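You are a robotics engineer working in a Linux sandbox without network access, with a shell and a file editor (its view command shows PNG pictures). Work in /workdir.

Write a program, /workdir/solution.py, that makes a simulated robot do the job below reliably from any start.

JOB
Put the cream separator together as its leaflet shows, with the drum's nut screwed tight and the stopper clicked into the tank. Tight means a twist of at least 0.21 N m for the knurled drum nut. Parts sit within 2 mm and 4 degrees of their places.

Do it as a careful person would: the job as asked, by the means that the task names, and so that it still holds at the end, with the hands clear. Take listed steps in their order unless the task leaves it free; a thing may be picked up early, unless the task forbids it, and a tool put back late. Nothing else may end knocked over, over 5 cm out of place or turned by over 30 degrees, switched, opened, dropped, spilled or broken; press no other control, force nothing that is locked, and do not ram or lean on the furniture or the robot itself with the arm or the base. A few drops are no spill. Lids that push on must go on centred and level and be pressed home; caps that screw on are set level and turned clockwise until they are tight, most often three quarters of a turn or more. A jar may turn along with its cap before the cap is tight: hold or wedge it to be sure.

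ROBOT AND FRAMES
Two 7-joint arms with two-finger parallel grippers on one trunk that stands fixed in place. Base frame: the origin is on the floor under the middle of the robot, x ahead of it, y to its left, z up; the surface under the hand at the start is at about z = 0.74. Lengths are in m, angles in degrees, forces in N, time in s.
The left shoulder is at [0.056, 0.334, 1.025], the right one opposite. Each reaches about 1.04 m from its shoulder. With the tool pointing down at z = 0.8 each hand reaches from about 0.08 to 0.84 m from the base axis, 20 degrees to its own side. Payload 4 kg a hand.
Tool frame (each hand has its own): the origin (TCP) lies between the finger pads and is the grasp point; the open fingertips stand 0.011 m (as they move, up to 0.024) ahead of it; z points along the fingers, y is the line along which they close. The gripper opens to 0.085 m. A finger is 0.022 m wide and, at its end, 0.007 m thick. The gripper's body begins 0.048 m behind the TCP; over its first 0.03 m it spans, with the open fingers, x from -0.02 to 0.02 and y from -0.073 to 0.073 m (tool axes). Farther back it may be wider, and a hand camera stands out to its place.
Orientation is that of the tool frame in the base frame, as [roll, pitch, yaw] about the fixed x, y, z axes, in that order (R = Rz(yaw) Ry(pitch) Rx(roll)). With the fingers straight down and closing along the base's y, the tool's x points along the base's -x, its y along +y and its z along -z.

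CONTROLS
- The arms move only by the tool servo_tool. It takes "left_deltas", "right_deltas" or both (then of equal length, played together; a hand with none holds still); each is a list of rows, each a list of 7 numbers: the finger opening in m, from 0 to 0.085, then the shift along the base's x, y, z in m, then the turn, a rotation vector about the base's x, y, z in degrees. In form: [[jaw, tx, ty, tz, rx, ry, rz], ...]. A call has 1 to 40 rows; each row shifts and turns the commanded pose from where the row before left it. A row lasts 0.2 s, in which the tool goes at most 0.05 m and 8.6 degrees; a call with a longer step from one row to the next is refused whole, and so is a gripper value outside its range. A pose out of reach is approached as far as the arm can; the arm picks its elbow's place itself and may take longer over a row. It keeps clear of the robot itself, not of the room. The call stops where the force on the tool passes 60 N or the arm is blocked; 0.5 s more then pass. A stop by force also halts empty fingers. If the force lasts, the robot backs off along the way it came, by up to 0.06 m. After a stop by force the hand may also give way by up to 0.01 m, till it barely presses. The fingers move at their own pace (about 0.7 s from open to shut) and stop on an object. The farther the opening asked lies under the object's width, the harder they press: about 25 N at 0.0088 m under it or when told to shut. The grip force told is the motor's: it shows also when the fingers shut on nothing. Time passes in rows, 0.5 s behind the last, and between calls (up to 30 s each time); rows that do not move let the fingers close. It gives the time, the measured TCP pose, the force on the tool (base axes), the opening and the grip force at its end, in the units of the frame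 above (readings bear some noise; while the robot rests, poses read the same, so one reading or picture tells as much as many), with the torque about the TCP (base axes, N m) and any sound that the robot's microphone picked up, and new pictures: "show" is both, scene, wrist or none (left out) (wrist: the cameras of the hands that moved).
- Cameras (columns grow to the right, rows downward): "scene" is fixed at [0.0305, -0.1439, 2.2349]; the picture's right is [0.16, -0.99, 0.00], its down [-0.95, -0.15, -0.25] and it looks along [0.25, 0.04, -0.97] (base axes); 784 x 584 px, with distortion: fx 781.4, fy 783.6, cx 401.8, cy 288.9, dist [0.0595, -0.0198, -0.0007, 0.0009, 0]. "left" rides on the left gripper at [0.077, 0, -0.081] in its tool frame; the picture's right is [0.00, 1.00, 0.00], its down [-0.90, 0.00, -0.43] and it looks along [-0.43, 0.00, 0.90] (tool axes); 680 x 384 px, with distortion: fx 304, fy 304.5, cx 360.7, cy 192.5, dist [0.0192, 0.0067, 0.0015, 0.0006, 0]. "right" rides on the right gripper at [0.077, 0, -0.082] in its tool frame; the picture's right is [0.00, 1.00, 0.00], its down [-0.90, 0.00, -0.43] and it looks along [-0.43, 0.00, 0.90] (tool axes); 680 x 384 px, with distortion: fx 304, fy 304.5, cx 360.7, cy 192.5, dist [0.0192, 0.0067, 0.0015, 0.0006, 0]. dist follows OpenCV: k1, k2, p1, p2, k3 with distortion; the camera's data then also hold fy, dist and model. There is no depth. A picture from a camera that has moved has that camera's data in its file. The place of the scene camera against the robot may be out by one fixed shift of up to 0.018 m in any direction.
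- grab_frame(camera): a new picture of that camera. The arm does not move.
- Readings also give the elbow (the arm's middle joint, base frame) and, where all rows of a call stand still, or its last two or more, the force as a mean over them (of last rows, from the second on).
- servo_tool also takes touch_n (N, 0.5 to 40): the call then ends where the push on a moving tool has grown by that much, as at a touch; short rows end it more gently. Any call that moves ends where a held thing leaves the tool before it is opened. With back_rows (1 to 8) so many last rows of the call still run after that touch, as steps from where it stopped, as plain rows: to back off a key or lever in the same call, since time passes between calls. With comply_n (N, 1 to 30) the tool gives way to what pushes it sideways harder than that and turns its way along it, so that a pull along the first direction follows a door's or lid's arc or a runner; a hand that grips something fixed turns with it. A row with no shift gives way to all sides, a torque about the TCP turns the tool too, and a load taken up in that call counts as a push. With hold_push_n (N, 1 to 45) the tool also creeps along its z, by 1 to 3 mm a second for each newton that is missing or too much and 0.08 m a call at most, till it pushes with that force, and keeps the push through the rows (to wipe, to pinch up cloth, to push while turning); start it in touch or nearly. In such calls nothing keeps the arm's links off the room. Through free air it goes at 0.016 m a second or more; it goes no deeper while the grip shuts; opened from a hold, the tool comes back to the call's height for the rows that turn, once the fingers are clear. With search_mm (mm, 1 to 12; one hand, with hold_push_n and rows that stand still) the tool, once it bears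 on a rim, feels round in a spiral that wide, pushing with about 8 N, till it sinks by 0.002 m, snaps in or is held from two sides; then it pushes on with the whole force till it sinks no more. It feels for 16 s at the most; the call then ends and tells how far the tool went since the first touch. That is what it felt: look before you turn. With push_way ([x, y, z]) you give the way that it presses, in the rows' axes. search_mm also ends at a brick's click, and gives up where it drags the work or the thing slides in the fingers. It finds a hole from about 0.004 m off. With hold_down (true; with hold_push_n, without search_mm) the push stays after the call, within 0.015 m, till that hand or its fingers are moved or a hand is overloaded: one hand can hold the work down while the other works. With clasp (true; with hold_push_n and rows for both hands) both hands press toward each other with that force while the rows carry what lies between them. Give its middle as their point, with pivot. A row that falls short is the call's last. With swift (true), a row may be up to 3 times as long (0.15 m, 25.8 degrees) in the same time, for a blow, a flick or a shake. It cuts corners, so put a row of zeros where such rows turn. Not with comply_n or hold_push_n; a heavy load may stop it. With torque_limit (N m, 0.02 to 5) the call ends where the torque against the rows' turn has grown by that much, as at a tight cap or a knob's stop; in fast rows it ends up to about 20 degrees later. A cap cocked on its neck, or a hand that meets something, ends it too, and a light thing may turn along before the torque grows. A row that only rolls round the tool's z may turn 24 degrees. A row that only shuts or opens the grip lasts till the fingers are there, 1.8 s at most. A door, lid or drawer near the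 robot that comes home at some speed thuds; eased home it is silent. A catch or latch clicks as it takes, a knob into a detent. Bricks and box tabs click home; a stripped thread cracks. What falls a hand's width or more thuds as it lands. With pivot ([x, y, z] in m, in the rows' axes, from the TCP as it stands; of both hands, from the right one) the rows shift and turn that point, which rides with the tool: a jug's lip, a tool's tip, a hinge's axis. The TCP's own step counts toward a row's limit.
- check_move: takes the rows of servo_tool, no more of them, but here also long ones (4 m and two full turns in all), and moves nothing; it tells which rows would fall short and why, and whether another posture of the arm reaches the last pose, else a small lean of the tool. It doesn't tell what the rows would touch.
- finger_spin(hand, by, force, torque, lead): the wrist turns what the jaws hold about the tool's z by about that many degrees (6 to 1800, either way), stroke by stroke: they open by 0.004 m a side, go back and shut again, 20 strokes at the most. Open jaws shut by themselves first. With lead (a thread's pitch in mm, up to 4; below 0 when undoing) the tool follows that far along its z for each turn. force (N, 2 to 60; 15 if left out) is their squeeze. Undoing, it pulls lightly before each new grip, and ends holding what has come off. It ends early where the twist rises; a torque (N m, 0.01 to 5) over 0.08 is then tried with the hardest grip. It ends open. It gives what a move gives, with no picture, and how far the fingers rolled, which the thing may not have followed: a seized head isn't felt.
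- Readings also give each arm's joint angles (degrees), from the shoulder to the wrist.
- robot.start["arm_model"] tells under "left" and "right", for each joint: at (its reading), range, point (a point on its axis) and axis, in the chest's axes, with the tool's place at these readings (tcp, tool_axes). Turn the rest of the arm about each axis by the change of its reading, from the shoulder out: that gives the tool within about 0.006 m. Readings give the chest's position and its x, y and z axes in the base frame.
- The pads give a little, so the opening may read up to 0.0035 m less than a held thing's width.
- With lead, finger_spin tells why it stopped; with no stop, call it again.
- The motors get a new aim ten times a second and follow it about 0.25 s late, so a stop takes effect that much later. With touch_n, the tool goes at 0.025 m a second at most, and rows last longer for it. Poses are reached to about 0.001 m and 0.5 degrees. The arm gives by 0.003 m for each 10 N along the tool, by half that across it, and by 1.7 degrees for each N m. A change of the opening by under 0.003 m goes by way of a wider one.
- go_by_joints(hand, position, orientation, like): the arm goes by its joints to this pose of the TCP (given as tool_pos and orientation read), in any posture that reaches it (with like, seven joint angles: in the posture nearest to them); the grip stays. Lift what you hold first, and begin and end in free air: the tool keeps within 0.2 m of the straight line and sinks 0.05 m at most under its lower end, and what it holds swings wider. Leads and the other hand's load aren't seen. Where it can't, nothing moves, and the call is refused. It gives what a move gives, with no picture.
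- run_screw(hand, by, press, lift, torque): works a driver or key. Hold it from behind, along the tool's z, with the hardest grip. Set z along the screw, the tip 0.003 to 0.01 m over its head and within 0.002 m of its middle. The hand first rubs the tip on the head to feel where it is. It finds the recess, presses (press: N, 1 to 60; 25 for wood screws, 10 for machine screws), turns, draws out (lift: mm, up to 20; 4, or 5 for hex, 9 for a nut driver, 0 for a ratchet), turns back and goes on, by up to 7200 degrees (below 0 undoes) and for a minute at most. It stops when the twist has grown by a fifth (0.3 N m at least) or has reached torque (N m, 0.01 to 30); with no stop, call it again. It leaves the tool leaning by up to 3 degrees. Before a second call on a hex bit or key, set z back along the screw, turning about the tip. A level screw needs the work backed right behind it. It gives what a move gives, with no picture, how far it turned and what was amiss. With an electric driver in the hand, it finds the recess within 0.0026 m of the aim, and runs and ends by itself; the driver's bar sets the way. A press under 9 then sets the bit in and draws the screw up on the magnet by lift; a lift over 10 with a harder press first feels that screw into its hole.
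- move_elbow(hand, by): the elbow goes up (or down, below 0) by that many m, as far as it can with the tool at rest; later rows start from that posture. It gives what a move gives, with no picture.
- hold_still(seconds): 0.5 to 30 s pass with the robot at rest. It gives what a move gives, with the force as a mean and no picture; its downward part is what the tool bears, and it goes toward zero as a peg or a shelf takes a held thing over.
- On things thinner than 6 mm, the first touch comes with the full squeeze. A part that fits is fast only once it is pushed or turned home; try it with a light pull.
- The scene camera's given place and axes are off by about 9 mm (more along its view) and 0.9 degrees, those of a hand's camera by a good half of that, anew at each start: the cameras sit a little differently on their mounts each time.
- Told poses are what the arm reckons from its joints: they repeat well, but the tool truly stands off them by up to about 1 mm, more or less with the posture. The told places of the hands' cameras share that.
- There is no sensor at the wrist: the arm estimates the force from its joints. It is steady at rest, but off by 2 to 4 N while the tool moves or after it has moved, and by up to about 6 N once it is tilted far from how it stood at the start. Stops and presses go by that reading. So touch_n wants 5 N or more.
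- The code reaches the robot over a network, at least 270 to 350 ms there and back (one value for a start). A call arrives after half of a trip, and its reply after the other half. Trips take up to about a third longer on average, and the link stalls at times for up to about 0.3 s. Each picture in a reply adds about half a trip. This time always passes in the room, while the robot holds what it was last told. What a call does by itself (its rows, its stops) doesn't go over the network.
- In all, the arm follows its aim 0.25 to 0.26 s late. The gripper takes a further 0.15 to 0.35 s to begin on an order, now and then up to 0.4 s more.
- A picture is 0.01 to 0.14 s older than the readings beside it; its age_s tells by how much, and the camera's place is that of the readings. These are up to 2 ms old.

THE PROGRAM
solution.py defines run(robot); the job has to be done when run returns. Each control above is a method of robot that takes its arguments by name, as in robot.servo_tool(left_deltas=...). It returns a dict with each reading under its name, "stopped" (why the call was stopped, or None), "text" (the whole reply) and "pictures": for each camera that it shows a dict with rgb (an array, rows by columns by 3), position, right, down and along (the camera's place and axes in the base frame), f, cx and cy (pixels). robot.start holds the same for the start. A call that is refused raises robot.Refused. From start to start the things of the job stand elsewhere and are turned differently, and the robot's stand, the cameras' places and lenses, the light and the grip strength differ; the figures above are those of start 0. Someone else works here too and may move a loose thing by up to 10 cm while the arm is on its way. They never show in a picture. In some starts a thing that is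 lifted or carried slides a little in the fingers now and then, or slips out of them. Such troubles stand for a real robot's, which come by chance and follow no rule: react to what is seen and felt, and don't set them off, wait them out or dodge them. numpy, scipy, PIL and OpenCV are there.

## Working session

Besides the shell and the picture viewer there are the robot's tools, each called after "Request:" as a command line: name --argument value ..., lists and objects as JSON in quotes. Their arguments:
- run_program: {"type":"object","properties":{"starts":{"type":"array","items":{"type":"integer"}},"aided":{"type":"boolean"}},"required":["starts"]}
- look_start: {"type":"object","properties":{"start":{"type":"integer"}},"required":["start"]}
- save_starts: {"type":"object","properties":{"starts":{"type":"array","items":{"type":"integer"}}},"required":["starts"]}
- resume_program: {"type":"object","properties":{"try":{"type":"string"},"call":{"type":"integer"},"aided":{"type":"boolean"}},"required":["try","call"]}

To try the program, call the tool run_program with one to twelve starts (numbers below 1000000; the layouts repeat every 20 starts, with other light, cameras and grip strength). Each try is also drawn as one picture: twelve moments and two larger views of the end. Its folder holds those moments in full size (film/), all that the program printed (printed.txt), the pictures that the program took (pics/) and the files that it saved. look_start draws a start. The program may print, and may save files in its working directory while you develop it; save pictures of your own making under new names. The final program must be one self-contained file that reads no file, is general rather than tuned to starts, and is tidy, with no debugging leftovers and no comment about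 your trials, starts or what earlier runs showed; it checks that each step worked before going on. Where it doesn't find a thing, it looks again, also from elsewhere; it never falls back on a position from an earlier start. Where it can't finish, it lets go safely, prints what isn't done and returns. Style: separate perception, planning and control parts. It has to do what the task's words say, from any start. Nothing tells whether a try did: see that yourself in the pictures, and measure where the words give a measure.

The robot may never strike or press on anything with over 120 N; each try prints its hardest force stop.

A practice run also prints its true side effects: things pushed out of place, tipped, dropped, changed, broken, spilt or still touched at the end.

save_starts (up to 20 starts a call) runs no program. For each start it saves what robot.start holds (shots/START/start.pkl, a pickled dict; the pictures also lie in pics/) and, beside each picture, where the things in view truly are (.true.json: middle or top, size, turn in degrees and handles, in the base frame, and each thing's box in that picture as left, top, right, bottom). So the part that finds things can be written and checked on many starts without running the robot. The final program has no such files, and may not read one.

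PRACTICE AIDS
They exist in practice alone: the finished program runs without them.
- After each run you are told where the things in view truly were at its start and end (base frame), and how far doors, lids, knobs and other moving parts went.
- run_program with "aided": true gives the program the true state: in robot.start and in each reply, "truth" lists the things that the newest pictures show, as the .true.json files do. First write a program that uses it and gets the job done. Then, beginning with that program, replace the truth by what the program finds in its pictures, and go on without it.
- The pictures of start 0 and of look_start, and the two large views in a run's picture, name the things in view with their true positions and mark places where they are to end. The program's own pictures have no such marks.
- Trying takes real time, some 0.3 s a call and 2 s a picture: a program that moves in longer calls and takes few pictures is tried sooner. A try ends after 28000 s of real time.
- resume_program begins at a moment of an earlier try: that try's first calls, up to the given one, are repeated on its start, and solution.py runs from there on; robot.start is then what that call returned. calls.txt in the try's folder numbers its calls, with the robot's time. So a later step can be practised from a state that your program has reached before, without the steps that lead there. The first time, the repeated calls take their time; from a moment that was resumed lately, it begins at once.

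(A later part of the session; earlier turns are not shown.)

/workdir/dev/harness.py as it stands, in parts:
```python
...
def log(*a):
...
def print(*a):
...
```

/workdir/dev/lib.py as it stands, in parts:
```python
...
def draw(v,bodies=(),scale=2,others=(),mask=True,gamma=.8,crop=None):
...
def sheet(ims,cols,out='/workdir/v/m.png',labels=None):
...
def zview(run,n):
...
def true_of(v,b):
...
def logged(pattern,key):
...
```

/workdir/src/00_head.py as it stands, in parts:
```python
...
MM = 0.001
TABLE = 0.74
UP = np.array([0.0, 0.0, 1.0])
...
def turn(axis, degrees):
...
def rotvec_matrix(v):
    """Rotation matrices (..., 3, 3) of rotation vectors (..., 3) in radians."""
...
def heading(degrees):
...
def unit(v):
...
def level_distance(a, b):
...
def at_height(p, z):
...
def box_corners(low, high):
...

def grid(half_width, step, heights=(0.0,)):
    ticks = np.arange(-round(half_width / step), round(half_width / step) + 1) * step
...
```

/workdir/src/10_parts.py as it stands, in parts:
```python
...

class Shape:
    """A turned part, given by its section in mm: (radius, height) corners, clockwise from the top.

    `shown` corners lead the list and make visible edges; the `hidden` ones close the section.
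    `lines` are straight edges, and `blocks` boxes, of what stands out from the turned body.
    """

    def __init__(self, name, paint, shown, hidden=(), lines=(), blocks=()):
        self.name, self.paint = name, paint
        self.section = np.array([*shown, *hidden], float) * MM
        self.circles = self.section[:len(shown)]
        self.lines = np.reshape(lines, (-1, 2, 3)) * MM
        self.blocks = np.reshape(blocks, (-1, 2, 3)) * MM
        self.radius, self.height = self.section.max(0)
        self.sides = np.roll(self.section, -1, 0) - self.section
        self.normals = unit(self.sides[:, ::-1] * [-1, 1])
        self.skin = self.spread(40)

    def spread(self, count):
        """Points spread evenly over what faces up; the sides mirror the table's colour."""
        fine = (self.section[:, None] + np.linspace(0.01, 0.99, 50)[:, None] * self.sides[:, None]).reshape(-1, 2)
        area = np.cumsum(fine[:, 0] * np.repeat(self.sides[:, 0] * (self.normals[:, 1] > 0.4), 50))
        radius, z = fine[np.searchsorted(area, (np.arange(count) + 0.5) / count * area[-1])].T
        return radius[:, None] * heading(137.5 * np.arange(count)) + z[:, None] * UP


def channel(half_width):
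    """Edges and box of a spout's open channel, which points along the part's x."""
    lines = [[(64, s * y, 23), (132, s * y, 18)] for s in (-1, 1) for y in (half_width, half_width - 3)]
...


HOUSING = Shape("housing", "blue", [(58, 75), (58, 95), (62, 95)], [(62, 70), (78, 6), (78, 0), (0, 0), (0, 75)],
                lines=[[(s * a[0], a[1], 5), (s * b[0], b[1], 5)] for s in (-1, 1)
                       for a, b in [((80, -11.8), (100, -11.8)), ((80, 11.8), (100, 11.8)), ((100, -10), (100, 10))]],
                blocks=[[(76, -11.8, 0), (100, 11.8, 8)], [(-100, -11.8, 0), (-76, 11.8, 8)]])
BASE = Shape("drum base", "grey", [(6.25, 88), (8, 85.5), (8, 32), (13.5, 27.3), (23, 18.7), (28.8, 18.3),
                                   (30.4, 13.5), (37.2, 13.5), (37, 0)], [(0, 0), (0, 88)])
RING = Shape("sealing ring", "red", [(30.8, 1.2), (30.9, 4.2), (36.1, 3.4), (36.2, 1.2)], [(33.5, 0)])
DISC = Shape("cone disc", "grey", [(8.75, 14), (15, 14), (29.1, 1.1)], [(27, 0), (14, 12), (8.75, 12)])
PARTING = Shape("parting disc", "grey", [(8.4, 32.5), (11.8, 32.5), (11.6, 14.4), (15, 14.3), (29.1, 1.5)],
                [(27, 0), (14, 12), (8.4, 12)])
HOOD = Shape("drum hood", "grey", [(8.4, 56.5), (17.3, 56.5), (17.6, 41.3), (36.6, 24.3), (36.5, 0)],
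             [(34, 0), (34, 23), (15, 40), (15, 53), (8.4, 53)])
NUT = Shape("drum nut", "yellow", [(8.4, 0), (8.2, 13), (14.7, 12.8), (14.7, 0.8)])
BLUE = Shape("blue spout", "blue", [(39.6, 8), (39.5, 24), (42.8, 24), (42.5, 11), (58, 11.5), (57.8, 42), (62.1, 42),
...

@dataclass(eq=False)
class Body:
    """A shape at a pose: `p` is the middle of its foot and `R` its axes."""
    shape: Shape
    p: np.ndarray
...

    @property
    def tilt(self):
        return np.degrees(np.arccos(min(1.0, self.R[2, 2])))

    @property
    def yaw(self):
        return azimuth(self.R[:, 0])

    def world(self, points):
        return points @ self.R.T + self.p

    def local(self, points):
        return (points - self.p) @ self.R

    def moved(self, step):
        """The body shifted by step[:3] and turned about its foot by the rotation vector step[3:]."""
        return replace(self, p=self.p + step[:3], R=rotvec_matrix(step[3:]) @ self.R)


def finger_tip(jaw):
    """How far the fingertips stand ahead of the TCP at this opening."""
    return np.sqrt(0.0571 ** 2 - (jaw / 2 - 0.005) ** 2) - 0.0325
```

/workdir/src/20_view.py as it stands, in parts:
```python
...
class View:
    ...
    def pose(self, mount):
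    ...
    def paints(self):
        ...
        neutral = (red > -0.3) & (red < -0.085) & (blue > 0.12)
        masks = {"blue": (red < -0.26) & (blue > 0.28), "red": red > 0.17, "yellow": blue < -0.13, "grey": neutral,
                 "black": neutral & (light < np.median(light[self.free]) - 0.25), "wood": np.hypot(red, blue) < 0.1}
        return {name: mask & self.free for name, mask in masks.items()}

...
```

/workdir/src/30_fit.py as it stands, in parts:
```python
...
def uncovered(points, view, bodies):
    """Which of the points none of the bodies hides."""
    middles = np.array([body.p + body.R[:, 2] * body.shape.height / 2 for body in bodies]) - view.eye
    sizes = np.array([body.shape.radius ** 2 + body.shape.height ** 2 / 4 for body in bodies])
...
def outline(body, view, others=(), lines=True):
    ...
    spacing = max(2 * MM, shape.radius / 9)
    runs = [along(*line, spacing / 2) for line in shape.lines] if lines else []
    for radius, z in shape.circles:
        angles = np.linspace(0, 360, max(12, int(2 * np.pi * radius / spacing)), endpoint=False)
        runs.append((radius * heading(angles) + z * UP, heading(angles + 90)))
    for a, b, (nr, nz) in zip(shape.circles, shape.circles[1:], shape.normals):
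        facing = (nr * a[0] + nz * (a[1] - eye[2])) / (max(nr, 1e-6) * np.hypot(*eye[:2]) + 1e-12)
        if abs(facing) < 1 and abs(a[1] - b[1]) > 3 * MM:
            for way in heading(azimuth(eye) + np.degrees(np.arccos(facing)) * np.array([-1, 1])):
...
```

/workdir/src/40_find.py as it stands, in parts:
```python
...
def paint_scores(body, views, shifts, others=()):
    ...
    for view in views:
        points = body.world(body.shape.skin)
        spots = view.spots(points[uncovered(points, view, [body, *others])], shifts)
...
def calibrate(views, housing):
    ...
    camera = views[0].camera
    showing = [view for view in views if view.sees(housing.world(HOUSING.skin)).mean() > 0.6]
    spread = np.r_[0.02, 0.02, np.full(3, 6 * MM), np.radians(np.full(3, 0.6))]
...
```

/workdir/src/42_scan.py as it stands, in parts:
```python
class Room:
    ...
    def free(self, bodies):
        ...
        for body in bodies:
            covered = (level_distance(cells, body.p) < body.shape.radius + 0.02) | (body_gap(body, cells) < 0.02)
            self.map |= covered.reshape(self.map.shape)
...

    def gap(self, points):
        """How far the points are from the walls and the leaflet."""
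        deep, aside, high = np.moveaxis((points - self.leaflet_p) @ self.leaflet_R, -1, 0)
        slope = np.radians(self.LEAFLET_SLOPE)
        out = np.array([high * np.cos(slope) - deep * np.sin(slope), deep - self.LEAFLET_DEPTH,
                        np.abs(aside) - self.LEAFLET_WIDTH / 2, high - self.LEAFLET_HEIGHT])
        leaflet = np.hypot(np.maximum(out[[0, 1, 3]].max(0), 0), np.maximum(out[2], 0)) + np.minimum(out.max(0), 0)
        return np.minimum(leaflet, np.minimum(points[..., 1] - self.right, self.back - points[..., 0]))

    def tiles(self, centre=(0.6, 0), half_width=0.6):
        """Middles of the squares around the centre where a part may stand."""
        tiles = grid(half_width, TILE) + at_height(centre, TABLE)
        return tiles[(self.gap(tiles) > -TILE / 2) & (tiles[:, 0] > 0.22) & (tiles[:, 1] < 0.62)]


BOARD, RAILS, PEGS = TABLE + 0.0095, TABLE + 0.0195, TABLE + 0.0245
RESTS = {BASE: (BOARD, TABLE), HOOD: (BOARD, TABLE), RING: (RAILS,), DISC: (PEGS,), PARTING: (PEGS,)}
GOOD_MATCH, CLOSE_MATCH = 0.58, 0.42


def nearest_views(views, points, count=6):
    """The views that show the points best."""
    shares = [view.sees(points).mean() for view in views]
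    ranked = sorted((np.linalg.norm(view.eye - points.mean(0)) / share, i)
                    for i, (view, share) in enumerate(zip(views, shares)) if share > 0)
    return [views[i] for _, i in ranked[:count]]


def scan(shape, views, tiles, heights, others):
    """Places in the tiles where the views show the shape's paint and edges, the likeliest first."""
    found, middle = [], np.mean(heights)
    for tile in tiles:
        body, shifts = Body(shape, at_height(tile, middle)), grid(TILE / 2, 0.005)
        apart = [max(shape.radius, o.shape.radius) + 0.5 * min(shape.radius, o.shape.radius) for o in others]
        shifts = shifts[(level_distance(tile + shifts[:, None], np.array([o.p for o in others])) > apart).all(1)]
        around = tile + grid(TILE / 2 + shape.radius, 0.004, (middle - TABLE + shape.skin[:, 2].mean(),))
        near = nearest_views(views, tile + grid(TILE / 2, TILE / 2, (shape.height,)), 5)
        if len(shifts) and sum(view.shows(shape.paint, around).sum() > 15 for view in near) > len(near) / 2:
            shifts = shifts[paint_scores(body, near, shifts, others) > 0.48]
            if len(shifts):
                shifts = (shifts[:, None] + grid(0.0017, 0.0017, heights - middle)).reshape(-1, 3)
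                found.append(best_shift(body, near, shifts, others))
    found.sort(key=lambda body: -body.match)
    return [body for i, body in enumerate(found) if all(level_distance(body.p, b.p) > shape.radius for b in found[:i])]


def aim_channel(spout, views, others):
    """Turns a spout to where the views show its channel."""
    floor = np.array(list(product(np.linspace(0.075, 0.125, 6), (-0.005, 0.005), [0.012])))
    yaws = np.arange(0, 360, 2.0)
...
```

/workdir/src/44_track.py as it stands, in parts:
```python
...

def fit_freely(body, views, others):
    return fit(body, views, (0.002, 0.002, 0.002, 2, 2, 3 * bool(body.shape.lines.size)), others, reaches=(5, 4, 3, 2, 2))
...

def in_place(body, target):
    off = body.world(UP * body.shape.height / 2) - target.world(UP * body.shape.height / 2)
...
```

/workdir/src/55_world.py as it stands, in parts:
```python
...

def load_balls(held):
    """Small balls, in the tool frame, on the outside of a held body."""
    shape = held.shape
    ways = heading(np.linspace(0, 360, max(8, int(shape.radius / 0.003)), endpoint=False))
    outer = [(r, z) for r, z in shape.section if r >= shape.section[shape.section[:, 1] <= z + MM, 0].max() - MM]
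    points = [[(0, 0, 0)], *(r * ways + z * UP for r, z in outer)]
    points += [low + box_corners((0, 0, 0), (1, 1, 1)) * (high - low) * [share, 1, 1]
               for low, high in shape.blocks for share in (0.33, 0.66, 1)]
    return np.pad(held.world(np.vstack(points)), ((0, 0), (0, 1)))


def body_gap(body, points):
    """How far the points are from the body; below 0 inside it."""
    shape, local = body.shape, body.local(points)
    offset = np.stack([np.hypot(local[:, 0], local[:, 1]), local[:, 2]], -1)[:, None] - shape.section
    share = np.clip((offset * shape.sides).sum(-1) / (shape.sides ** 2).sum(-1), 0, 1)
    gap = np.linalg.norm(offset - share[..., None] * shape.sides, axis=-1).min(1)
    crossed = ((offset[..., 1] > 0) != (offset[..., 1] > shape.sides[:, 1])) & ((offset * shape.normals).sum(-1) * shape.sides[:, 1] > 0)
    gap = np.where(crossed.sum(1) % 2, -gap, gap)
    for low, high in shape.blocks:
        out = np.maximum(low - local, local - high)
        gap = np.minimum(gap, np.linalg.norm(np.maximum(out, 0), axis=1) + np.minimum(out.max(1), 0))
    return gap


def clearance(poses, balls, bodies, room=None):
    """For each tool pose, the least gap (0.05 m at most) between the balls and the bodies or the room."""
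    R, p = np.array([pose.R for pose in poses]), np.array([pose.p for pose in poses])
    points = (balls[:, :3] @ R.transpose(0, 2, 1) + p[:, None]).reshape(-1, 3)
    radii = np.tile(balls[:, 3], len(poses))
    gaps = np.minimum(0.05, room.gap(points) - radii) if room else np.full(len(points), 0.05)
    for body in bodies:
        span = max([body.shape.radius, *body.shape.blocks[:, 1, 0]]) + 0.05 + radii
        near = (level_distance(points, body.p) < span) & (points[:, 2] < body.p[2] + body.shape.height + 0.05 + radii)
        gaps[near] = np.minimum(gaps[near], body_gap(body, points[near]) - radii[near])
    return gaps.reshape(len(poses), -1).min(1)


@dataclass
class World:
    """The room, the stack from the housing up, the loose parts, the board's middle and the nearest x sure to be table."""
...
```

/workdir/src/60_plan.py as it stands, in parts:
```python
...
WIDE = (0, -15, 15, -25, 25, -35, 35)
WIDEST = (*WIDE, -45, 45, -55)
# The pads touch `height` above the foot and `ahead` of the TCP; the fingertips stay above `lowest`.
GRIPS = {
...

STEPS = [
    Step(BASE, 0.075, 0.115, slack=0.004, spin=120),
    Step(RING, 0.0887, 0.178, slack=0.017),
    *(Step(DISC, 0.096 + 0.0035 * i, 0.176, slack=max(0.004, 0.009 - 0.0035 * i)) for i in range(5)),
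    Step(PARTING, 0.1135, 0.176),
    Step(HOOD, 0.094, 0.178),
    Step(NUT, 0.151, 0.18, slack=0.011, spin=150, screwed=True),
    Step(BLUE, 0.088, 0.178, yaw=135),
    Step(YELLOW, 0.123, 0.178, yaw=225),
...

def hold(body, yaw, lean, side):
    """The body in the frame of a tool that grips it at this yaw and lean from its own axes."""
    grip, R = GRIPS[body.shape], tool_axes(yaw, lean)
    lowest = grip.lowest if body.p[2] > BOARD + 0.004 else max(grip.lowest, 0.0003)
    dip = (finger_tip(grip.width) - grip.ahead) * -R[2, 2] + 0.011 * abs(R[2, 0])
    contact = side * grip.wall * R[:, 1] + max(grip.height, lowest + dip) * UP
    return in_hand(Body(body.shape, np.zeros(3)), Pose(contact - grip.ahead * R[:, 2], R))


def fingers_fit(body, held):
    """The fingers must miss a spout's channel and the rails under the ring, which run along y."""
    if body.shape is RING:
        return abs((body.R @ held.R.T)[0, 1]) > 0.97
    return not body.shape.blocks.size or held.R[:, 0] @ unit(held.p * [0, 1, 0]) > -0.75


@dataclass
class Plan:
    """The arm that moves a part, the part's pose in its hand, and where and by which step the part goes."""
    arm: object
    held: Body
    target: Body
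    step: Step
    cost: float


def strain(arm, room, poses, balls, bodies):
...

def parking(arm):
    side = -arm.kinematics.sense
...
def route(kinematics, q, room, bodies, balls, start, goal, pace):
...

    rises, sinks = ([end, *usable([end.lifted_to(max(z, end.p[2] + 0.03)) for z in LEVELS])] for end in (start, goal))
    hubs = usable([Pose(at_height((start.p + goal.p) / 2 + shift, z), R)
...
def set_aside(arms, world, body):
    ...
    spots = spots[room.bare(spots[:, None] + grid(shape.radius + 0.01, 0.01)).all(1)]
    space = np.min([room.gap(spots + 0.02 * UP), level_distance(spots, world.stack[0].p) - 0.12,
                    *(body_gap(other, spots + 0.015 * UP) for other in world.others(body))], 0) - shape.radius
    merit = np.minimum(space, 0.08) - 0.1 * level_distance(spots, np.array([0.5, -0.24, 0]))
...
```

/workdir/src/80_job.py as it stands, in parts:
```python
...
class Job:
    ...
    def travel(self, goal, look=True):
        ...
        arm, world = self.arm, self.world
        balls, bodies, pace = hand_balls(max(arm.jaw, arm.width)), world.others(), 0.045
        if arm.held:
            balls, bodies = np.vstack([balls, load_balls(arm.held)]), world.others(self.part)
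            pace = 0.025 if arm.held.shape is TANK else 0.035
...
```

View /workdir/v/m.png

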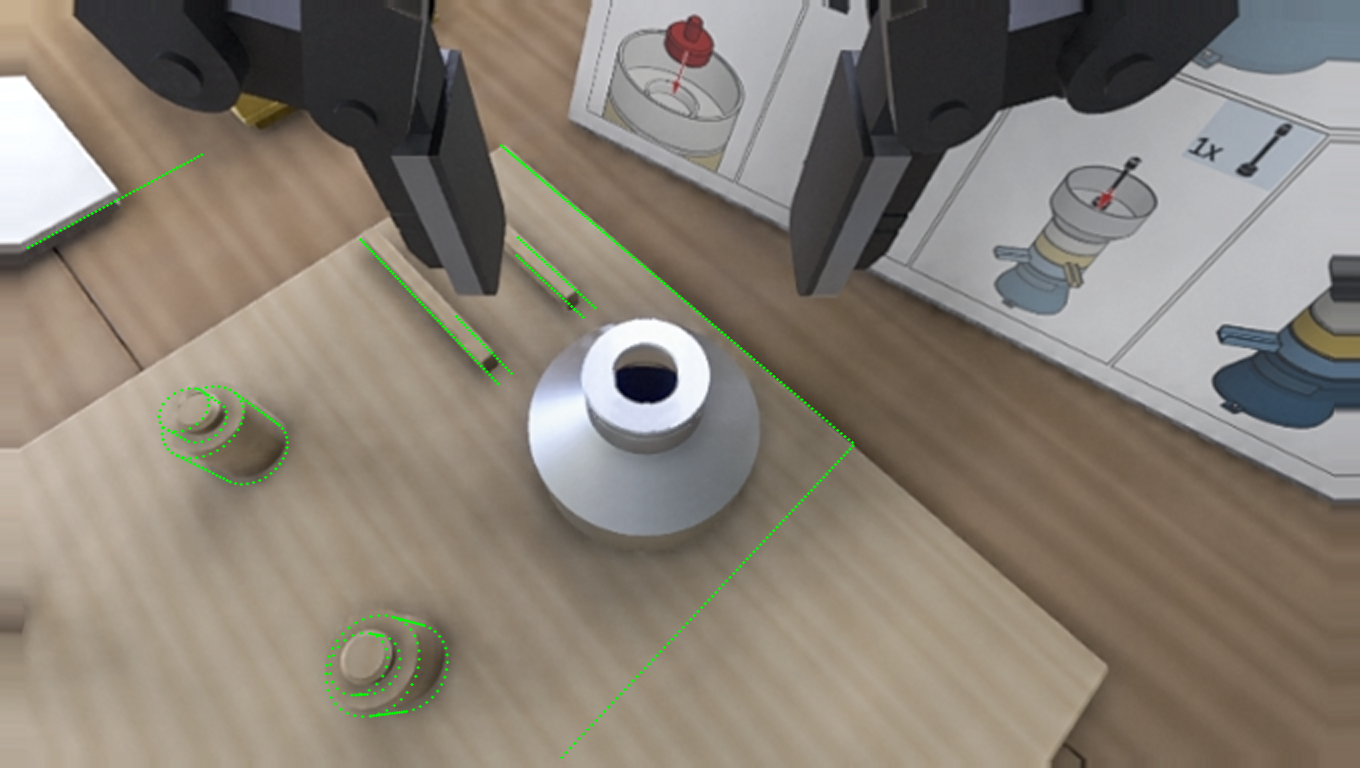

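```bash
cd /workdir; cp -r src dev/src_016; cat > dev/ed.py <<'E'
def sub(f,a,b,n=1):
    f='/workdir/'+f;s=open(f).read(); assert s.count(a)==n,(f,a,s.count(a)); open(f,'w').write(s.replace(a,b))
def cut(f,a,b,new):
    """replace from the start of a up to the start of b (None: end)"""
    f='/workdir/'+f;s=open(f).read();i=s.index(a);j=len(s) if b is None else s.index(b,i+1);open(f,'w').write(s[:i]+new+s[j:])
E
python - <<'E'
exec(open('/workdir/dev/ed.py').read())
sub('src/00_head.py','def grid(','''def box_gap(points, low, high):
    """How far the points are from a box; below 0 inside it."""
    out = np.maximum(low - points, points - high)
    return np.linalg.norm(np.maximum(out, 0), axis=-1) + np.minimum(out.max(-1), 0)


def grid(''')
cut('src/10_parts.py','class Shape','def channel','''class Shape:
    """A turned part, given by its section in mm: (radius, height) corners, clockwise from the top.

    The `shown` corners make the edges of the standing part; those `under` it close the section.
    `lines` are straight edges, and `blocks` boxes, of what stands out from the turned body.
    """

    def __init__(self, name, paint, shown, under=(), lines=(), blocks=()):
        self.name, self.paint = name, paint
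        self.section = np.array([*shown, *under], float) * MM
        self.circles = self.section[:len(shown)]
        self.lines = np.reshape(lines, (-1, 2, 3)) * MM
        self.blocks = np.reshape(blocks, (-1, 2, 3)) * MM
        self.radius, self.height = self.section.max(0)
        self.span = np.linalg.norm([(self.radius, 0, 0), *self.blocks.reshape(-1, 3)] - self.height / 2 * UP, axis=1).max()
        self.sides = np.roll(self.section, -1, 0) - self.section
        self.normals = unit(self.sides[:, ::-1] * [-1, 1])
        self.skin, self.skin_normals = self.spread(400)

    def spread(self, count):
        """Points spread evenly over the turned surface, and their normals."""
        fine = (self.section[:, None] + np.linspace(0.01, 0.99, 50)[:, None] * self.sides[:, None]).reshape(-1, 2)
        area = np.cumsum(fine[:, 0] * np.repeat(np.linalg.norm(self.sides, axis=1), 50))
        picks, ways = np.searchsorted(area, (np.arange(count) + 0.5) / count * area[-1]), heading(137.5 * np.arange(count))
        return tuple(rz[:, :1] * ways + rz[:, 1:] * UP for rz in (fine[picks], self.normals[picks // 50]))


''')
sub('src/10_parts.py','''    def world(self, points):''','''    @property
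    def middle(self):
        return self.p + self.R[:, 2] * self.shape.height / 2

    @property
    def bottom(self):
        """The height of its lowest point."""
        return self.p[2] + (self.shape.section @ [-np.hypot(*self.R[:2, 2]), self.R[2, 2]]).min()

    @property
    def skin(self):
        """Points on what faces up; the sides mirror the table's colour."""
        upper = self.shape.skin[self.shape.skin_normals @ self.R[2] > 0.4]
        return self.world(upper[::max(1, len(upper) // 40)])

    def world(self, points):''')
sub('src/10_parts.py','''

def finger_tip''','''
    def gap(self, points):
        """How far the points are from the body; below 0 inside it."""
        shape, local = self.shape, self.local(points)
        offset = np.stack([np.hypot(local[:, 0], local[:, 1]), local[:, 2]], -1)[:, None] - shape.section
        share = np.clip((offset * shape.sides).sum(-1) / (shape.sides ** 2).sum(-1), 0, 1)
        gap = np.linalg.norm(offset - share[..., None] * shape.sides, axis=-1).min(1)
        beside = (offset[..., 1] > 0) != (offset[..., 1] > shape.sides[:, 1])
        inside = (beside & ((offset * shape.normals).sum(-1) * shape.sides[:, 1] > 0)).sum(1) % 2
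        return np.min([np.where(inside, -gap, gap), *(box_gap(local, *block) for block in shape.blocks)], 0)


def finger_tip''')
sub('src/10_parts.py','''

@dataclass(eq=False)
class Body''','''PEG = Shape("peg", "wood", [(7, 34), (7, 26), (11.5, 26), (11.5, 0)], [(0, 0), (0, 34)])


@dataclass(eq=False)
class Body''')
sub('src/20_view.py','''        masks = {"blue": (red < -0.26) & (blue > 0.28), "red": red > 0.17, "yellow": blue < -0.13, "grey": neutral,
                 "black": neutral & (light < np.median(light[self.free]) - 0.25), "wood": np.hypot(red, blue) < 0.1}''',
'''        glare = self.rgb[..., :2].min(-1) > 243
        masks = {"blue": (red < -0.26) & (blue > 0.28), "red": red > 0.17, "yellow": (blue < -0.13) | glare,
                 "grey": neutral, "black": neutral & (light < np.median(light[self.free]) - 0.25),
                 "wood": np.hypot(red, blue) < 0.1}''')
sub('src/30_fit.py','''    middles = np.array([body.p + body.R[:, 2] * body.shape.height / 2 for body in bodies]) - view.eye''','''    middles = np.array([body.middle for body in bodies]) - view.eye''')
sub('src/30_fit.py','''    runs = [along(*line, spacing / 2) for line in shape.lines] if lines else []
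    for radius, z in shape.circles:''','''    corners = shape.circles if body.tilt < 30 else np.vstack([shape.section, shape.section[:1]])
    runs = [along(*line, spacing / 2) for line in shape.lines] if lines else []
    for radius, z in corners[:len(shape.section)][corners[:len(shape.section), 0] > 0]:''')
sub('src/30_fit.py','zip(shape.circles, shape.circles[1:], shape.normals)','zip(corners, corners[1:], shape.normals)')
sub('src/30_fit.py','if abs(facing) < 1 and abs(a[1] - b[1]) > 3 * MM:','if nr > 0 and abs(facing) < 1 and abs(a[1] - b[1]) > 3 * MM:')
sub('src/40_find.py','points = body.world(body.shape.skin)','points = body.skin')
sub('src/40_find.py','housing.world(HOUSING.skin)','housing.skin',2)
sub('src/42_scan.py','body.world(body.shape.skin)','body.skin')
sub('src/42_scan.py','(middle - TABLE + shape.skin[:, 2].mean(),)','(body.skin[:, 2].mean() - TABLE,)')
sub('src/42_scan.py','body_gap(body, cells)','body.gap(cells)')
sub('src/42_scan.py','''BOARD, RAILS, PEGS = TABLE + 0.0095, TABLE + 0.0195, TABLE + 0.0245
''','''BOARD, RAILS, PEGS = TABLE + 0.0095, TABLE + 0.0195, TABLE + 0.0245


class Ground:
    """The table top and the drying board, whose place the discs on its pegs give away."""
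    PEG_PLACES = np.array(list(product((-0.1, -0.01), (-0.095, 0, 0.095), [0])))
    BOXES = np.array([[(-145, -145, -10), (145, 145, 0)], *([(x - 3, 53, 0), (x + 3, 137, 10)] for x in (70, 110))]) * MM

    def __init__(self, discs):
        places = np.array([at_height(disc.p, BOARD) for disc in discs])

        def misfit(board):
            apart = level_distance(places[:, None], board[0] + self.PEG_PLACES @ board[1].T)
            return np.minimum(apart.min(1), 0.01).sum()

        turns = [turn("z", yaw) for yaw in np.arange(-40, 40, 0.5)]
        self.p, self.R = min(((p - R @ peg, R) for p, R, peg in product(places, turns, self.PEG_PLACES)), key=misfit)
        self.pegs = [Body(PEG, self.p + self.R @ place) for place in self.PEG_PLACES]

    def board_gap(self, points):
        return np.min([box_gap((points - self.p) @ self.R, *box) for box in self.BOXES], 0)

    def level(self, p):
        """The height of the table or the board under that point."""
        return BOARD if self.board_gap(at_height(p, BOARD)) < 1e-6 else TABLE

    def gap(self, points):
        gap = np.minimum(points[:, 2] - TABLE, self.board_gap(points))
        low = gap < 0.09
        gap[low] = np.min([gap[low], *(peg.gap(points[low]) for peg in self.pegs)], 0)
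        return gap


''')
cut('src/55_world.py','def load_balls',None,'''def load_balls(held):
    """Points, as balls in the tool frame, that cover a held body."""
    shape = held.shape
    ways = heading(np.linspace(0, 360, max(8, int(shape.radius / 0.002)), endpoint=False))
    outer = [(r, z) for r, z in shape.section if r >= shape.section[shape.section[:, 1] <= z + MM, 0].max() - MM]
    points = [shape.spread(int(3000 * shape.span))[0], *(r * ways + z * UP for r, z in outer if r)]
    points += [low + box_corners((0, 0, 0), (1, 1, 1)) * (high - low) * [share, 1, 1]
               for low, high in shape.blocks for share in np.linspace(0.2, 1, 5)]
    return np.pad(held.world(np.vstack(points)), ((0, 0), (0, 1)))


def gaps(poses, balls, obstacles):
    """For each tool pose and each obstacle, its least gap (0.05 m at most) from the balls."""
    R, p = np.array([pose.R for pose in poses]), np.array([pose.p for pose in poses])
    points = (balls[:, :3] @ R.transpose(0, 2, 1) + p[:, None]).reshape(-1, 3)
    radii = np.tile(balls[:, 3], len(poses))
    found = np.full((len(obstacles), len(points)), 0.05)
    for gap, obstacle in zip(found, obstacles):
        near = np.ones(len(points), bool)
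        if isinstance(obstacle, Body):
            near = np.linalg.norm(points - obstacle.middle, axis=1) < obstacle.shape.span + 0.05 + radii
        if near.any():
            gap[near] = np.minimum(0.05, obstacle.gap(points[near]) - radii[near])
    return found.reshape(len(obstacles), len(poses), -1).min(2).T


def clearance(poses, balls, obstacles):
    return gaps(poses, balls, obstacles).min(1)


@dataclass
class World:
    """The room, the ground, the stack from the housing up, the loose parts, and the nearest x sure to be table."""
    room: Room
    ground: Ground
    stack: list
    loose: list
    front: float

    def others(self, body=None):
        return [other for other in self.stack + self.loose if other is not body]

    def obstacles(self, body=None):
        return [self.room, self.ground, *self.others(body)]


def build_world(room, housing, loose):
    room.free([housing, *loose])
    ground = Ground([body for body in loose if body.shape in (DISC, PARTING)])
    return World(room, ground, [housing], loose, min(body.p[0] for body in loose))
''')
E
grep -n "body_gap\|clearance(\|\.board\b\|route(\|strain(" src/*.py | grep -v "^src/55"
```

```text
src/60_plan.py:112:def strain(arm, room, poses, balls, bodies):
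src/60_plan.py:116:    gap = np.minimum(clearance(poses, balls, bodies, room), room.gap(arm.kinematics.forward(q)[2][:, 3]) - 0.06)
src/60_plan.py:127:        cost, roll = strain(arm, room, poses, balls, bodies)
src/60_plan.py:128:        costs.append(np.where(clearance(poses, balls[PAD_BALLS:], [place, *close]) > -0.004, cost, np.inf))
src/60_plan.py:180:def route(kinematics, q, room, bodies, balls, start, goal, pace):
src/60_plan.py:186:    margin = min(0.02, 0.8 * clearance([start, goal], balls, bodies, room).min() - 0.002)
src/60_plan.py:189:        good = (kinematics.inverse(poses)[1] > 2) & (clearance(poses, balls, bodies, room) >= margin)
src/60_plan.py:197:        return clearance(leg(a, b, 0.015), balls, bodies, room).min() >= margin
src/60_plan.py:219:        if route(kinematics, kinematics.inverse([start])[0][0], world.room, world.others(body), balls, start, goal, 0.045):
src/60_plan.py:238:    if any(body_gap(part, outside).min() < 0.008 for part in later.stack[len(world.stack):]):
src/60_plan.py:248:    spots = spots[(spots[:, 0] > world.front + 0.01) & (level_distance(spots, world.board) > 0.24 + shape.radius)]
src/60_plan.py:251:                    *(body_gap(other, spots + 0.015 * UP) for other in world.others(body))], 0) - shape.radius
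src/60_plan.py:259:            if min(room.gap(outside).min(), *(body_gap(other, outside).min() for other in world.others(body))) > 0.015:
src/65_views.py:28:    costs, rolls = strain(arm, world.room, poses, hand_balls(OPEN), world.others())
src/80_job.py:27:        poses = None if drifted else route(arm.kinematics, arm.q, world.room, bodies, balls, arm.aim, goal, pace)
src/80_job.py:30:            poses = route(arm.kinematics, arm.q, world.room, bodies, balls, arm.aim, goal, pace)
```

```bash
cd /workdir; python - <<'E'
exec(open('/workdir/dev/ed.py').read())
P='src/60_plan.py'
sub(P,'''WIDEST = (*WIDE, -45, 45, -55)
''','''WIDEST = (*WIDE, -45, 45, -55, 55)
''')
cut(P,'STEPS = [','    Step(BLUE','''STEPS = [
    Step(BASE, 0.075, 0.115, slack=0.004, spin=120),
    Step(RING, 0.0887, 0.178, slack=0.028),
    *(Step(DISC, 0.096 + 0.0035 * i, 0.176, slack=0.015) for i in range(5)),
    Step(PARTING, 0.1135, 0.176, slack=0.008),
    Step(HOOD, 0.094, 0.178, slack=0.008),
    Step(NUT, 0.151, 0.18, slack=0.0115, spin=150, screwed=True),
''')
cut(P,'def hold(','@dataclass\nclass Plan','''def hold(body, yaw, lean, side):
    """The body in the frame of a tool that grips it at this yaw and lean from its own axes."""
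    grip, R = GRIPS[body.shape], tool_axes(yaw, lean)
    dip = (finger_tip(grip.width) - grip.ahead) * -R[2, 2] + 0.011 * abs(R[2, 0])
    contact = side * grip.wall * R[:, 1] + max(grip.height, grip.lowest + dip) * UP
    return in_hand(Body(body.shape, np.zeros(3)), Pose(contact - grip.ahead * R[:, 2], R))


def off_the_ground(held, body, ground):
    """The hold with the tool raised until the fingertips miss what the body lies on."""
    pose, width = carrier(held, body), GRIPS[body.shape].width
    tips = box_corners((-0.011, -width / 2 - 0.007, 1), (0.011, width / 2 + 0.007, 1))[::2] * [1, 1, finger_tip(width)]
    tips = pose.p + tips @ pose.R.T
    return in_hand(body, pose.shifted(max(0, (ground.level(tips) - tips[:, 2]).max() + 0.0003) * UP))


def grips_well(held, body):
    """The fingers must close nearly level, have the body on their pads, and miss a spout's channel."""
    grip = GRIPS[body.shape]
    x, _, z = held.world(grip.height * UP)
    on_pads = abs(x) < 0.008 and z < finger_tip(grip.width) - 0.0005
    off_channel = not body.shape.blocks.size or held.R[:, 0] @ unit(held.p * [0, 1, 0]) > -0.75
    return on_pads and off_channel and abs(carrier(held, body).R[2, 1]) < 0.2


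''')
cut(P,'def strain(','def parking','''def strain(arm, room, poses, balls, bodies):
    """What each pose costs (inf where it can't be taken), and the wrist's roll in it."""
    q, margin = arm.kinematics.inverse(poses)
    margin = np.minimum(margin, q[:, 3] - 10)
    gap = np.minimum(clearance(poses, balls, [room, *bodies]), room.gap(arm.kinematics.forward(q)[2][:, 3]) - 0.06)
    cost = 4 * np.maximum(0, 1 - gap / 0.025) ** 2 + 3 * np.maximum(0, 1 - margin / 32) ** 2
    return np.where((gap > 0.001) & (margin > 5), cost, np.inf), q[:, 6]


def station_costs(arm, world, holds, places, bodies):
    """The cost of each hold through these places of a body; the hand may come close to what the body rests on."""
    grip = GRIPS[places[0].shape]
    balls, shut = hand_balls(grip.opening), hand_balls(grip.width)[:PAD_BALLS]
    under = [body for body in bodies if level_distance(body.p, places[0].middle) < 0.02]
    costs, rolls = [], []
    for place in places:
        poses = [carrier(held, place) for held in holds]
        cost, roll = strain(arm, world.room, poses, balls, [body for body in bodies if body not in under])
        free = clearance(poses, balls[PAD_BALLS:], [place, *under]) > -0.004
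        free &= clearance(poses, balls[PAD_BALLS:], [world.ground]) > 0.002
        free &= clearance(poses, np.vstack([balls[:PAD_BALLS], shut]), [world.ground]) > -0.0005
        costs.append(np.where(free, cost, np.inf))
        rolls.append(roll)
    return np.where(np.ptp(rolls, axis=0) < 180, np.max(costs, 0), np.inf), rolls[0]


def plans(arms, world, body, target, step):
    """The ways to take the body and put it at the target, the best first."""
    grip, found = GRIPS[body.shape], []
    leans = (0,) if step.screwed else WIDEST if body.tilt > 20 and step not in STEPS else grip.leans
    kinds = list(product(leans, (-1, 1) if grip.wall else (1,)))
    holds = [hold(body, yaw, lean, side) for lean, side in kinds for yaw in YAWS]
    takes = [off_the_ground(held, body, world.ground) for held in holds]
    puts = [off_the_ground(held, target, world.ground) for held in holds]
    awkward = np.array([np.arccos(-held.R[2, 2]) + np.arccos(-carrier(held, body).R[2, 2]) if grips_well(held, body)
                        else np.inf for held in takes]) * 1.15
    lifts = [replace(body, p=body.p + z * UP) for z in (0, HOVER / 2, HOVER)]
    lowest = replace(target, p=target.p + 0.6 * step.slack * UP)
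    drops = [lowest, replace(target, p=at_height(target.p, TABLE + step.clear))]
    drops += [replace(lowest, R=turn("z", -share * step.spin) @ target.R) for share in (0.5, 1) if step.spin]
    for arm in arms:
        bodies = world.others(body) + [Body(IDLE_HAND, parking(other).p) for other in arms if other is not arm]
        take, take_roll = station_costs(arm, world, takes, lifts, bodies)
        put, put_roll = station_costs(arm, world, puts, drops, bodies)
        take += awkward + np.abs(take_roll - arm.q[6]) / 400 + 0.7 * parked(arm)
        for i in np.flatnonzero(np.isfinite(take)):
            same_kind = np.arange(len(YAWS)) + i - i % len(YAWS) if step.yaw is None else np.array([i])
            costs = put[same_kind] + np.abs(put_roll[same_kind] - take_roll[i]) / 200
            if np.isfinite(costs.min()):
                spun = YAWS[same_kind[costs.argmin()] % len(YAWS)] - YAWS[i % len(YAWS)]
                turned = replace(target, R=target.R @ turn("z", spun))
                found.append(Plan(arm, takes[i], turned, step, take[i] + costs.min()))
    return sorted(found, key=lambda plan: plan.cost)


''')
cut(P,'def route(','    rises, sinks','''def route(kinematics, q, room, obstacles, balls, start, goal, pace):
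    """The shortest way from start to goal that keeps clear and that the arm can follow, or None.

    It rises from the start, crosses over, by a hub to one side if need be, and sinks to the goal.
    """
    sweep = kinematics.sweep(q, start, goal)
    margins = np.minimum(0.02, 0.8 * gaps([start, goal], balls, obstacles).min(0) - 0.002)

    def usable(poses):
        good = (kinematics.inverse(poses)[1] > 2) & (gaps(poses, balls, obstacles) >= margins).all(1)
        return [pose for pose, ok in zip(poses, good) if ok]

    def leg(a, b, step):
        return stretch(a, b, 0.0 if a.R is b.R else sweep, step)

    @cache
    def clear(a, b):
        return (gaps(leg(a, b, 0.015), balls, obstacles) >= margins).all()

''')
sub(P,'world.room, world.others(body), balls, start, goal, 0.045)','world.room, world.obstacles(body), balls, start, goal, 0.045)')
sub(P,'body_gap(part, outside).min()','part.gap(outside).min()')
sub(P,'''    spots = spots[(spots[:, 0] > world.front + 0.01) & (level_distance(spots, world.board) > 0.24 + shape.radius)]
''','''    spots = spots[spots[:, 0] > world.front + 0.01]
''')
sub(P,'''level_distance(spots, world.stack[0].p) - 0.12,
                    *(body_gap(other, spots + 0.015 * UP) for''','''level_distance(spots, world.stack[0].p) - 0.12, world.ground.board_gap(spots),
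                    *(other.gap(spots + 0.015 * UP) for''')
sub(P,'min(room.gap(outside).min(), *(body_gap(other, outside).min() for other in world.others(body)))','min(other.gap(outside).min() for other in (room, *world.others(body)))')
sub('src/42_scan.py','''    def level(self, p):
        """The height of the table or the board under that point."""
        return BOARD if self.board_gap(at_height(p, BOARD)) < 1e-6 else TABLE
''','''    def level(self, points):
        """The height of the table or the board under the points."""
        return np.where(box_gap((points * [1, 1, 0] + BOARD * UP - self.p) @ self.R, *self.BOXES[0]) < 1e-6, BOARD, TABLE)
''')
J='src/80_job.py'
sub(J,'hand_balls(max(arm.jaw, arm.width)), world.others(), 0.045','hand_balls(max(arm.jaw, arm.width)), world.obstacles(), 0.045')
sub(J,'load_balls(arm.held)]), world.others(self.part)','load_balls(arm.held)]), world.obstacles(self.part)')
cut('src/44_track.py','def fit_freely','def in_place','''def fit_freely(body, views, others, firmness=1):
    """Fits the whole pose. A single view tells depth badly, so a known height should be kept firmly."""
    spread = (0.002, 0.002, 0.002 / firmness, 2, 2, 3 * bool(body.shape.lines.size))
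    return fit(body, views, spread, others, reaches=(5, 4, 3, 2, 2))


def likeliest(expected, rivals, views, others):
    """The body fitted near where it is expected, unless one of the rivals fits clearly better."""
    def merit(body):
        apart = np.linalg.norm(body.middle - expected.middle) / MM + np.degrees(np.arccos(min(1, body.R[:, 2] @ expected.R[:, 2])))
        return body.match + 0.4 * paint_scores(body, views, np.zeros((1, 3)), others)[0] - 0.006 * min(apart, 15)

    near = fit_freely(expected, views, others, firmness=4)
    far = max((fit_freely(body, views, others) for body in sorted(rivals, key=lambda body: -body.match)[:5]), key=merit)
    return far if merit(far) > merit(near) + 0.03 else near


def find_held(expected, view, pads):
    """A held body's pose; it may have slid along the pads, or swung about their middle."""
    slides = grid(0.014, 0.001)[:, [0, 2, 1]] @ view.tool_R.T
    swings = rotvec_matrix(np.radians(np.arange(-45, 46, 3.0))[:, None] * view.tool_R[:, 1])
    rivals = [best_shift(Body(expected.shape, pads + R @ (expected.p - pads), R @ expected.R), [view], slides) for R in swings]
    return likeliest(expected, rivals, [view], ())


def find_set_down(target, views, others):
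    """A body's pose near its target, where it may have come to rest too high or askew."""
    leans = [np.eye(3), *rotvec_matrix(np.radians(6) * heading(np.arange(0, 360, 45.0)))]
    shifts = grid(0.005, 0.001, np.arange(-0.005, 0.013, 0.001))
    rivals = [best_shift(replace(target, R=R @ target.R), views, shifts, others) for R in leans]
    return likeliest(target, rivals, views, others)


''')
E
cat > dev/t26.py <<'E'
# in-hand estimate: as is, and with the expectation perturbed
exec(open('/workdir/dev/lib.py').read())
rng=np.random.default_rng(0);R={};seen=set()
for k,(run,ns,l) in enumerate(logged(sys.argv[1],'find_held')):
    if (run,l.split('[')[0].split(' v')[1].split(' ',1)[1]) in seen and 'disc' not in l: continue
    seen.add((run,l.split('[')[0].split(' v')[1].split(' ',1)[1]))
    if k%2!=int(sys.argv[2]): continue
    v=zview(run,ns[0]);e=carried(v.d['held'],Pose(v.tool_p,v.tool_R));c,t=true_of(v,e)
    if t is None or np.linalg.norm(c-e.middle)>.006: continue
    pads=v.tool_p+GRIPS[e.shape].ahead*v.tool_R[:,2];row=[]
    for mm,deg in ((0,0),(3,2),(6,8)):
        a=rng.uniform(0,6.28);Q=rotvec_matrix(np.radians(deg)*rng.choice([-1,1])*v.tool_R[:,1])
        x=Body(e.shape,pads+Q@(e.p-pads)+mm*MM*(np.cos(a)*v.tool_R[:,0]+np.sin(a)*v.tool_R[:,2]),Q@e.R)
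        f=find_held(x,v,pads);d=(f.middle-c)*1000;row+=[np.hypot(*d[:2]),d[2],abs(f.tilt-t['tilt'])]
    R.setdefault(e.shape.name,[]).append(row)
pickle.dump(R,open(f'/workdir/v/t26_{sys.argv[2]}.pkl','wb'))
E
export OMP_NUM_THREADS=1 OPENBLAS_NUM_THREADS=1; time (python dev/t26.py '01[56]_*' 0 & python dev/t26.py '01[56]_*' 1; wait)
cat > dev/t26s.py <<'E'
import pickle,numpy as np
np.set_printoptions(precision=1,suppress=True,linewidth=170)
R={}
for i in (0,1):
    for k,v in pickle.load(open(f'/workdir/v/t26_{i}.pkl','rb')).items(): R.setdefault(k,[]).extend(v)
for k,v in R.items(): v=np.array(v);print('%-14s'%k,len(v),'mean',v.mean(0),'max',np.abs(v).max(0))
E
python dev/t26s.py
```

```text
drum base      9 mean [0.8 0.9 0.3 0.8 1.6 0.6 0.7 1.5 0.5] max [1.2 1.9 0.5 1.3 3.2 1.2 1.3 2.7 0.7]
sealing ring   9 mean [1.  0.2 0.7 1.  1.2 0.6 1.  0.7 0.5] max [1.7 1.8 3.9 1.7 3.3 3.2 1.6 1.3 1. ]
cone disc      54 mean [1.4 1.3 0.7 1.5 1.6 0.6 1.5 1.6 0.6] max [3.4 3.3 1.9 4.3 3.4 1.8 3.6 3.3 1.8]
parting disc   5 mean [0.6 0.2 0.3 0.8 1.2 1.  0.9 0.6 2.3] max [1.  0.8 0.9 1.4 1.8 1.6 1.3 1.6 8.1]
drum nut       5 mean [0.9 0.5 1.6 0.8 0.5 2.9 0.7 1.  2.2] max [1.5 1.1 3.1 1.2 1.7 5.  1.3 1.5 3.2]
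yellow spout   5 mean [1.3 0.5 0.4 1.1 0.5 0.4 1.1 0.5 0.4] max [2.  1.8 0.5 1.7 1.8 0.6 1.7 1.8 0.7]
milk tank      3 mean [1.1 1.  0.4 1.2 0.8 0.4 1.2 1.2 0.4] max [1.3 1.2 0.7 1.3 1.3 0.7 1.3 1.9 0.7]
blue spout     5 mean [1.  0.6 0.3 1.  0.6 0.2 1.  0.5 0.2] max [1.6 1.4 0.5 1.7 1.7 0.4 1.7 1.4 0.4]
float          4 mean [ 0.9 -0.3  0.7  2.  -0.6  9.3  1.  -1.4  2.7] max [ 1.   0.7  1.   5.8  3.3 25.4  1.9  3.1  9.3]
stopper        2 mean [ 0.7 -0.5  0.5  1.7 -0.6  1.3  1.6 -4.4  0.7] max [1.  0.8 0.5 1.9 2.3 1.5 1.7 6.7 0.9]
drum hood      5 mean [0.7 0.7 0.5 0.7 0.8 0.3 0.7 0.9 0.5] max [1.3 1.3 0.8 1.2 1.5 0.5 1.2 1.4 0.7]
float chamber  4 mean [0.7 0.1 0.4 0.7 0.2 0.4 0.7 0.2 0.4] max [1.  0.2 0.8 1.  0.5 0.7 1.  0.6 0.6]
real	0m44.527s
user	1m24.188s
sys	0m0.415s
```

```bash
cd /workdir; export OMP_NUM_THREADS=1 OPENBLAS_NUM_THREADS=1; cat > dev/t27.py <<'E'
exec(open('/workdir/dev/lib.py').read())
D={}
for f in sorted(glob.glob('/workdir/runs/01[56]_*/log.txt')):
    run=f.split('/')[-2];first=False
    for l in open(f):
        if ' refind ' in l: first=True
        m=re.search(r'find_held v(\d+)',l)
        if m and first:
            first=False;v=zview(run,int(m[1]));e=carried(v.d['held'],Pose(v.tool_p,v.tool_R));c,t=true_of(v,e)
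            if t and t['tilt']<3 and np.linalg.norm(c-e.middle)<.003: D.setdefault(e.shape,[]).append((v,e,c,t))
for sh,L in D.items():
    E=np.array([(e.middle-c)@v.tool_R for v,e,c,t in L])*1000
    F=np.array([(fit_freely(e,[v],(),4).middle-c)@v.tool_R for v,e,c,t in L])*1000
    print('%-14s'%sh.name,len(L),'exp',E.mean(0),E.std(0),'fit',F.mean(0),F.std(0),'foot',np.mean([e.bottom-t['foot_top_z'][0] for v,e,c,t in L]).round(4))
L=D[DISC][::5][:8]
sheet([draw(v,[e],2,mask=False,crop=(e.middle,170)) for v,e,c,t in L],4)
E
python dev/t27.py
```

```text
drum base      9 exp [-0.1 -0.  -0.4] [0.5 0.6 0.5] fit [-0.3  0.1 -0.6] [0.4 0.6 0.4] foot 0.0004
sealing ring   9 exp [-0.4 -0.3  0.1] [0.9 0.7 0.4] fit [-0.2 -0.2 -0.1] [0.7 0.8 0.5] foot 0.0016
cone disc      33 exp [-0.4  0.2 -0.2] [0.8 0.6 0.6] fit [-0.7  0.2 -0.3] [0.9 0.7 0.6] foot 0.0005
parting disc   5 exp [-0.3 -0.1 -0.1] [0.5 0.4 0.3] fit [ 0.1 -0.1 -0.2] [0.1 0.6 0.3] foot 0.0007
drum hood      5 exp [-0.7  0.1 -0.4] [0.4 0.7 0.8] fit [-0.1  0.  -0.5] [0.3 0.7 0.7] foot 0.001
drum nut       5 exp [-0.1 -0.  -0.3] [0.5 0.4 0.7] fit [-0.2 -0.  -0.3] [0.8 0.6 0.6] foot -0.0
blue spout     4 exp [-0.7 -0.6 -0.5] [0.5 0.9 0.6] fit [-0.5 -0.4 -0.4] [0.4 1.  0.5] foot 0.0009
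yellow spout   6 exp [ 0.2  0.4 -0.4] [0.5 0.7 1. ] fit [ 0.4  0.5 -0.6] [0.6 0.8 0.7] foot 0.0012
float          5 exp [-0.5  0.   0.2] [0.4 0.4 0.3] fit [-0.3  0.3  0.2] [0.5 0.6 0.3] foot 0.0006
milk tank      3 exp [-0.7  0.8 -0.7] [1.5 0.5 0.4] fit [-0.7  0.6 -0.6] [0.7 0.8 0.4] foot 0.0019
float chamber  3 exp [-0.2  0.2  0.1] [0.3 0.8 0.3] fit [ 0.1  0.3 -0.1] [0.3 0.5 0.1] foot 0.0004
stopper        2 exp [-0.8 -0.1  0.3] [0.5 0.  0.1] fit [-0.4  0.5  0.4] [0.1 0.5 0.2] foot 0.0002
```

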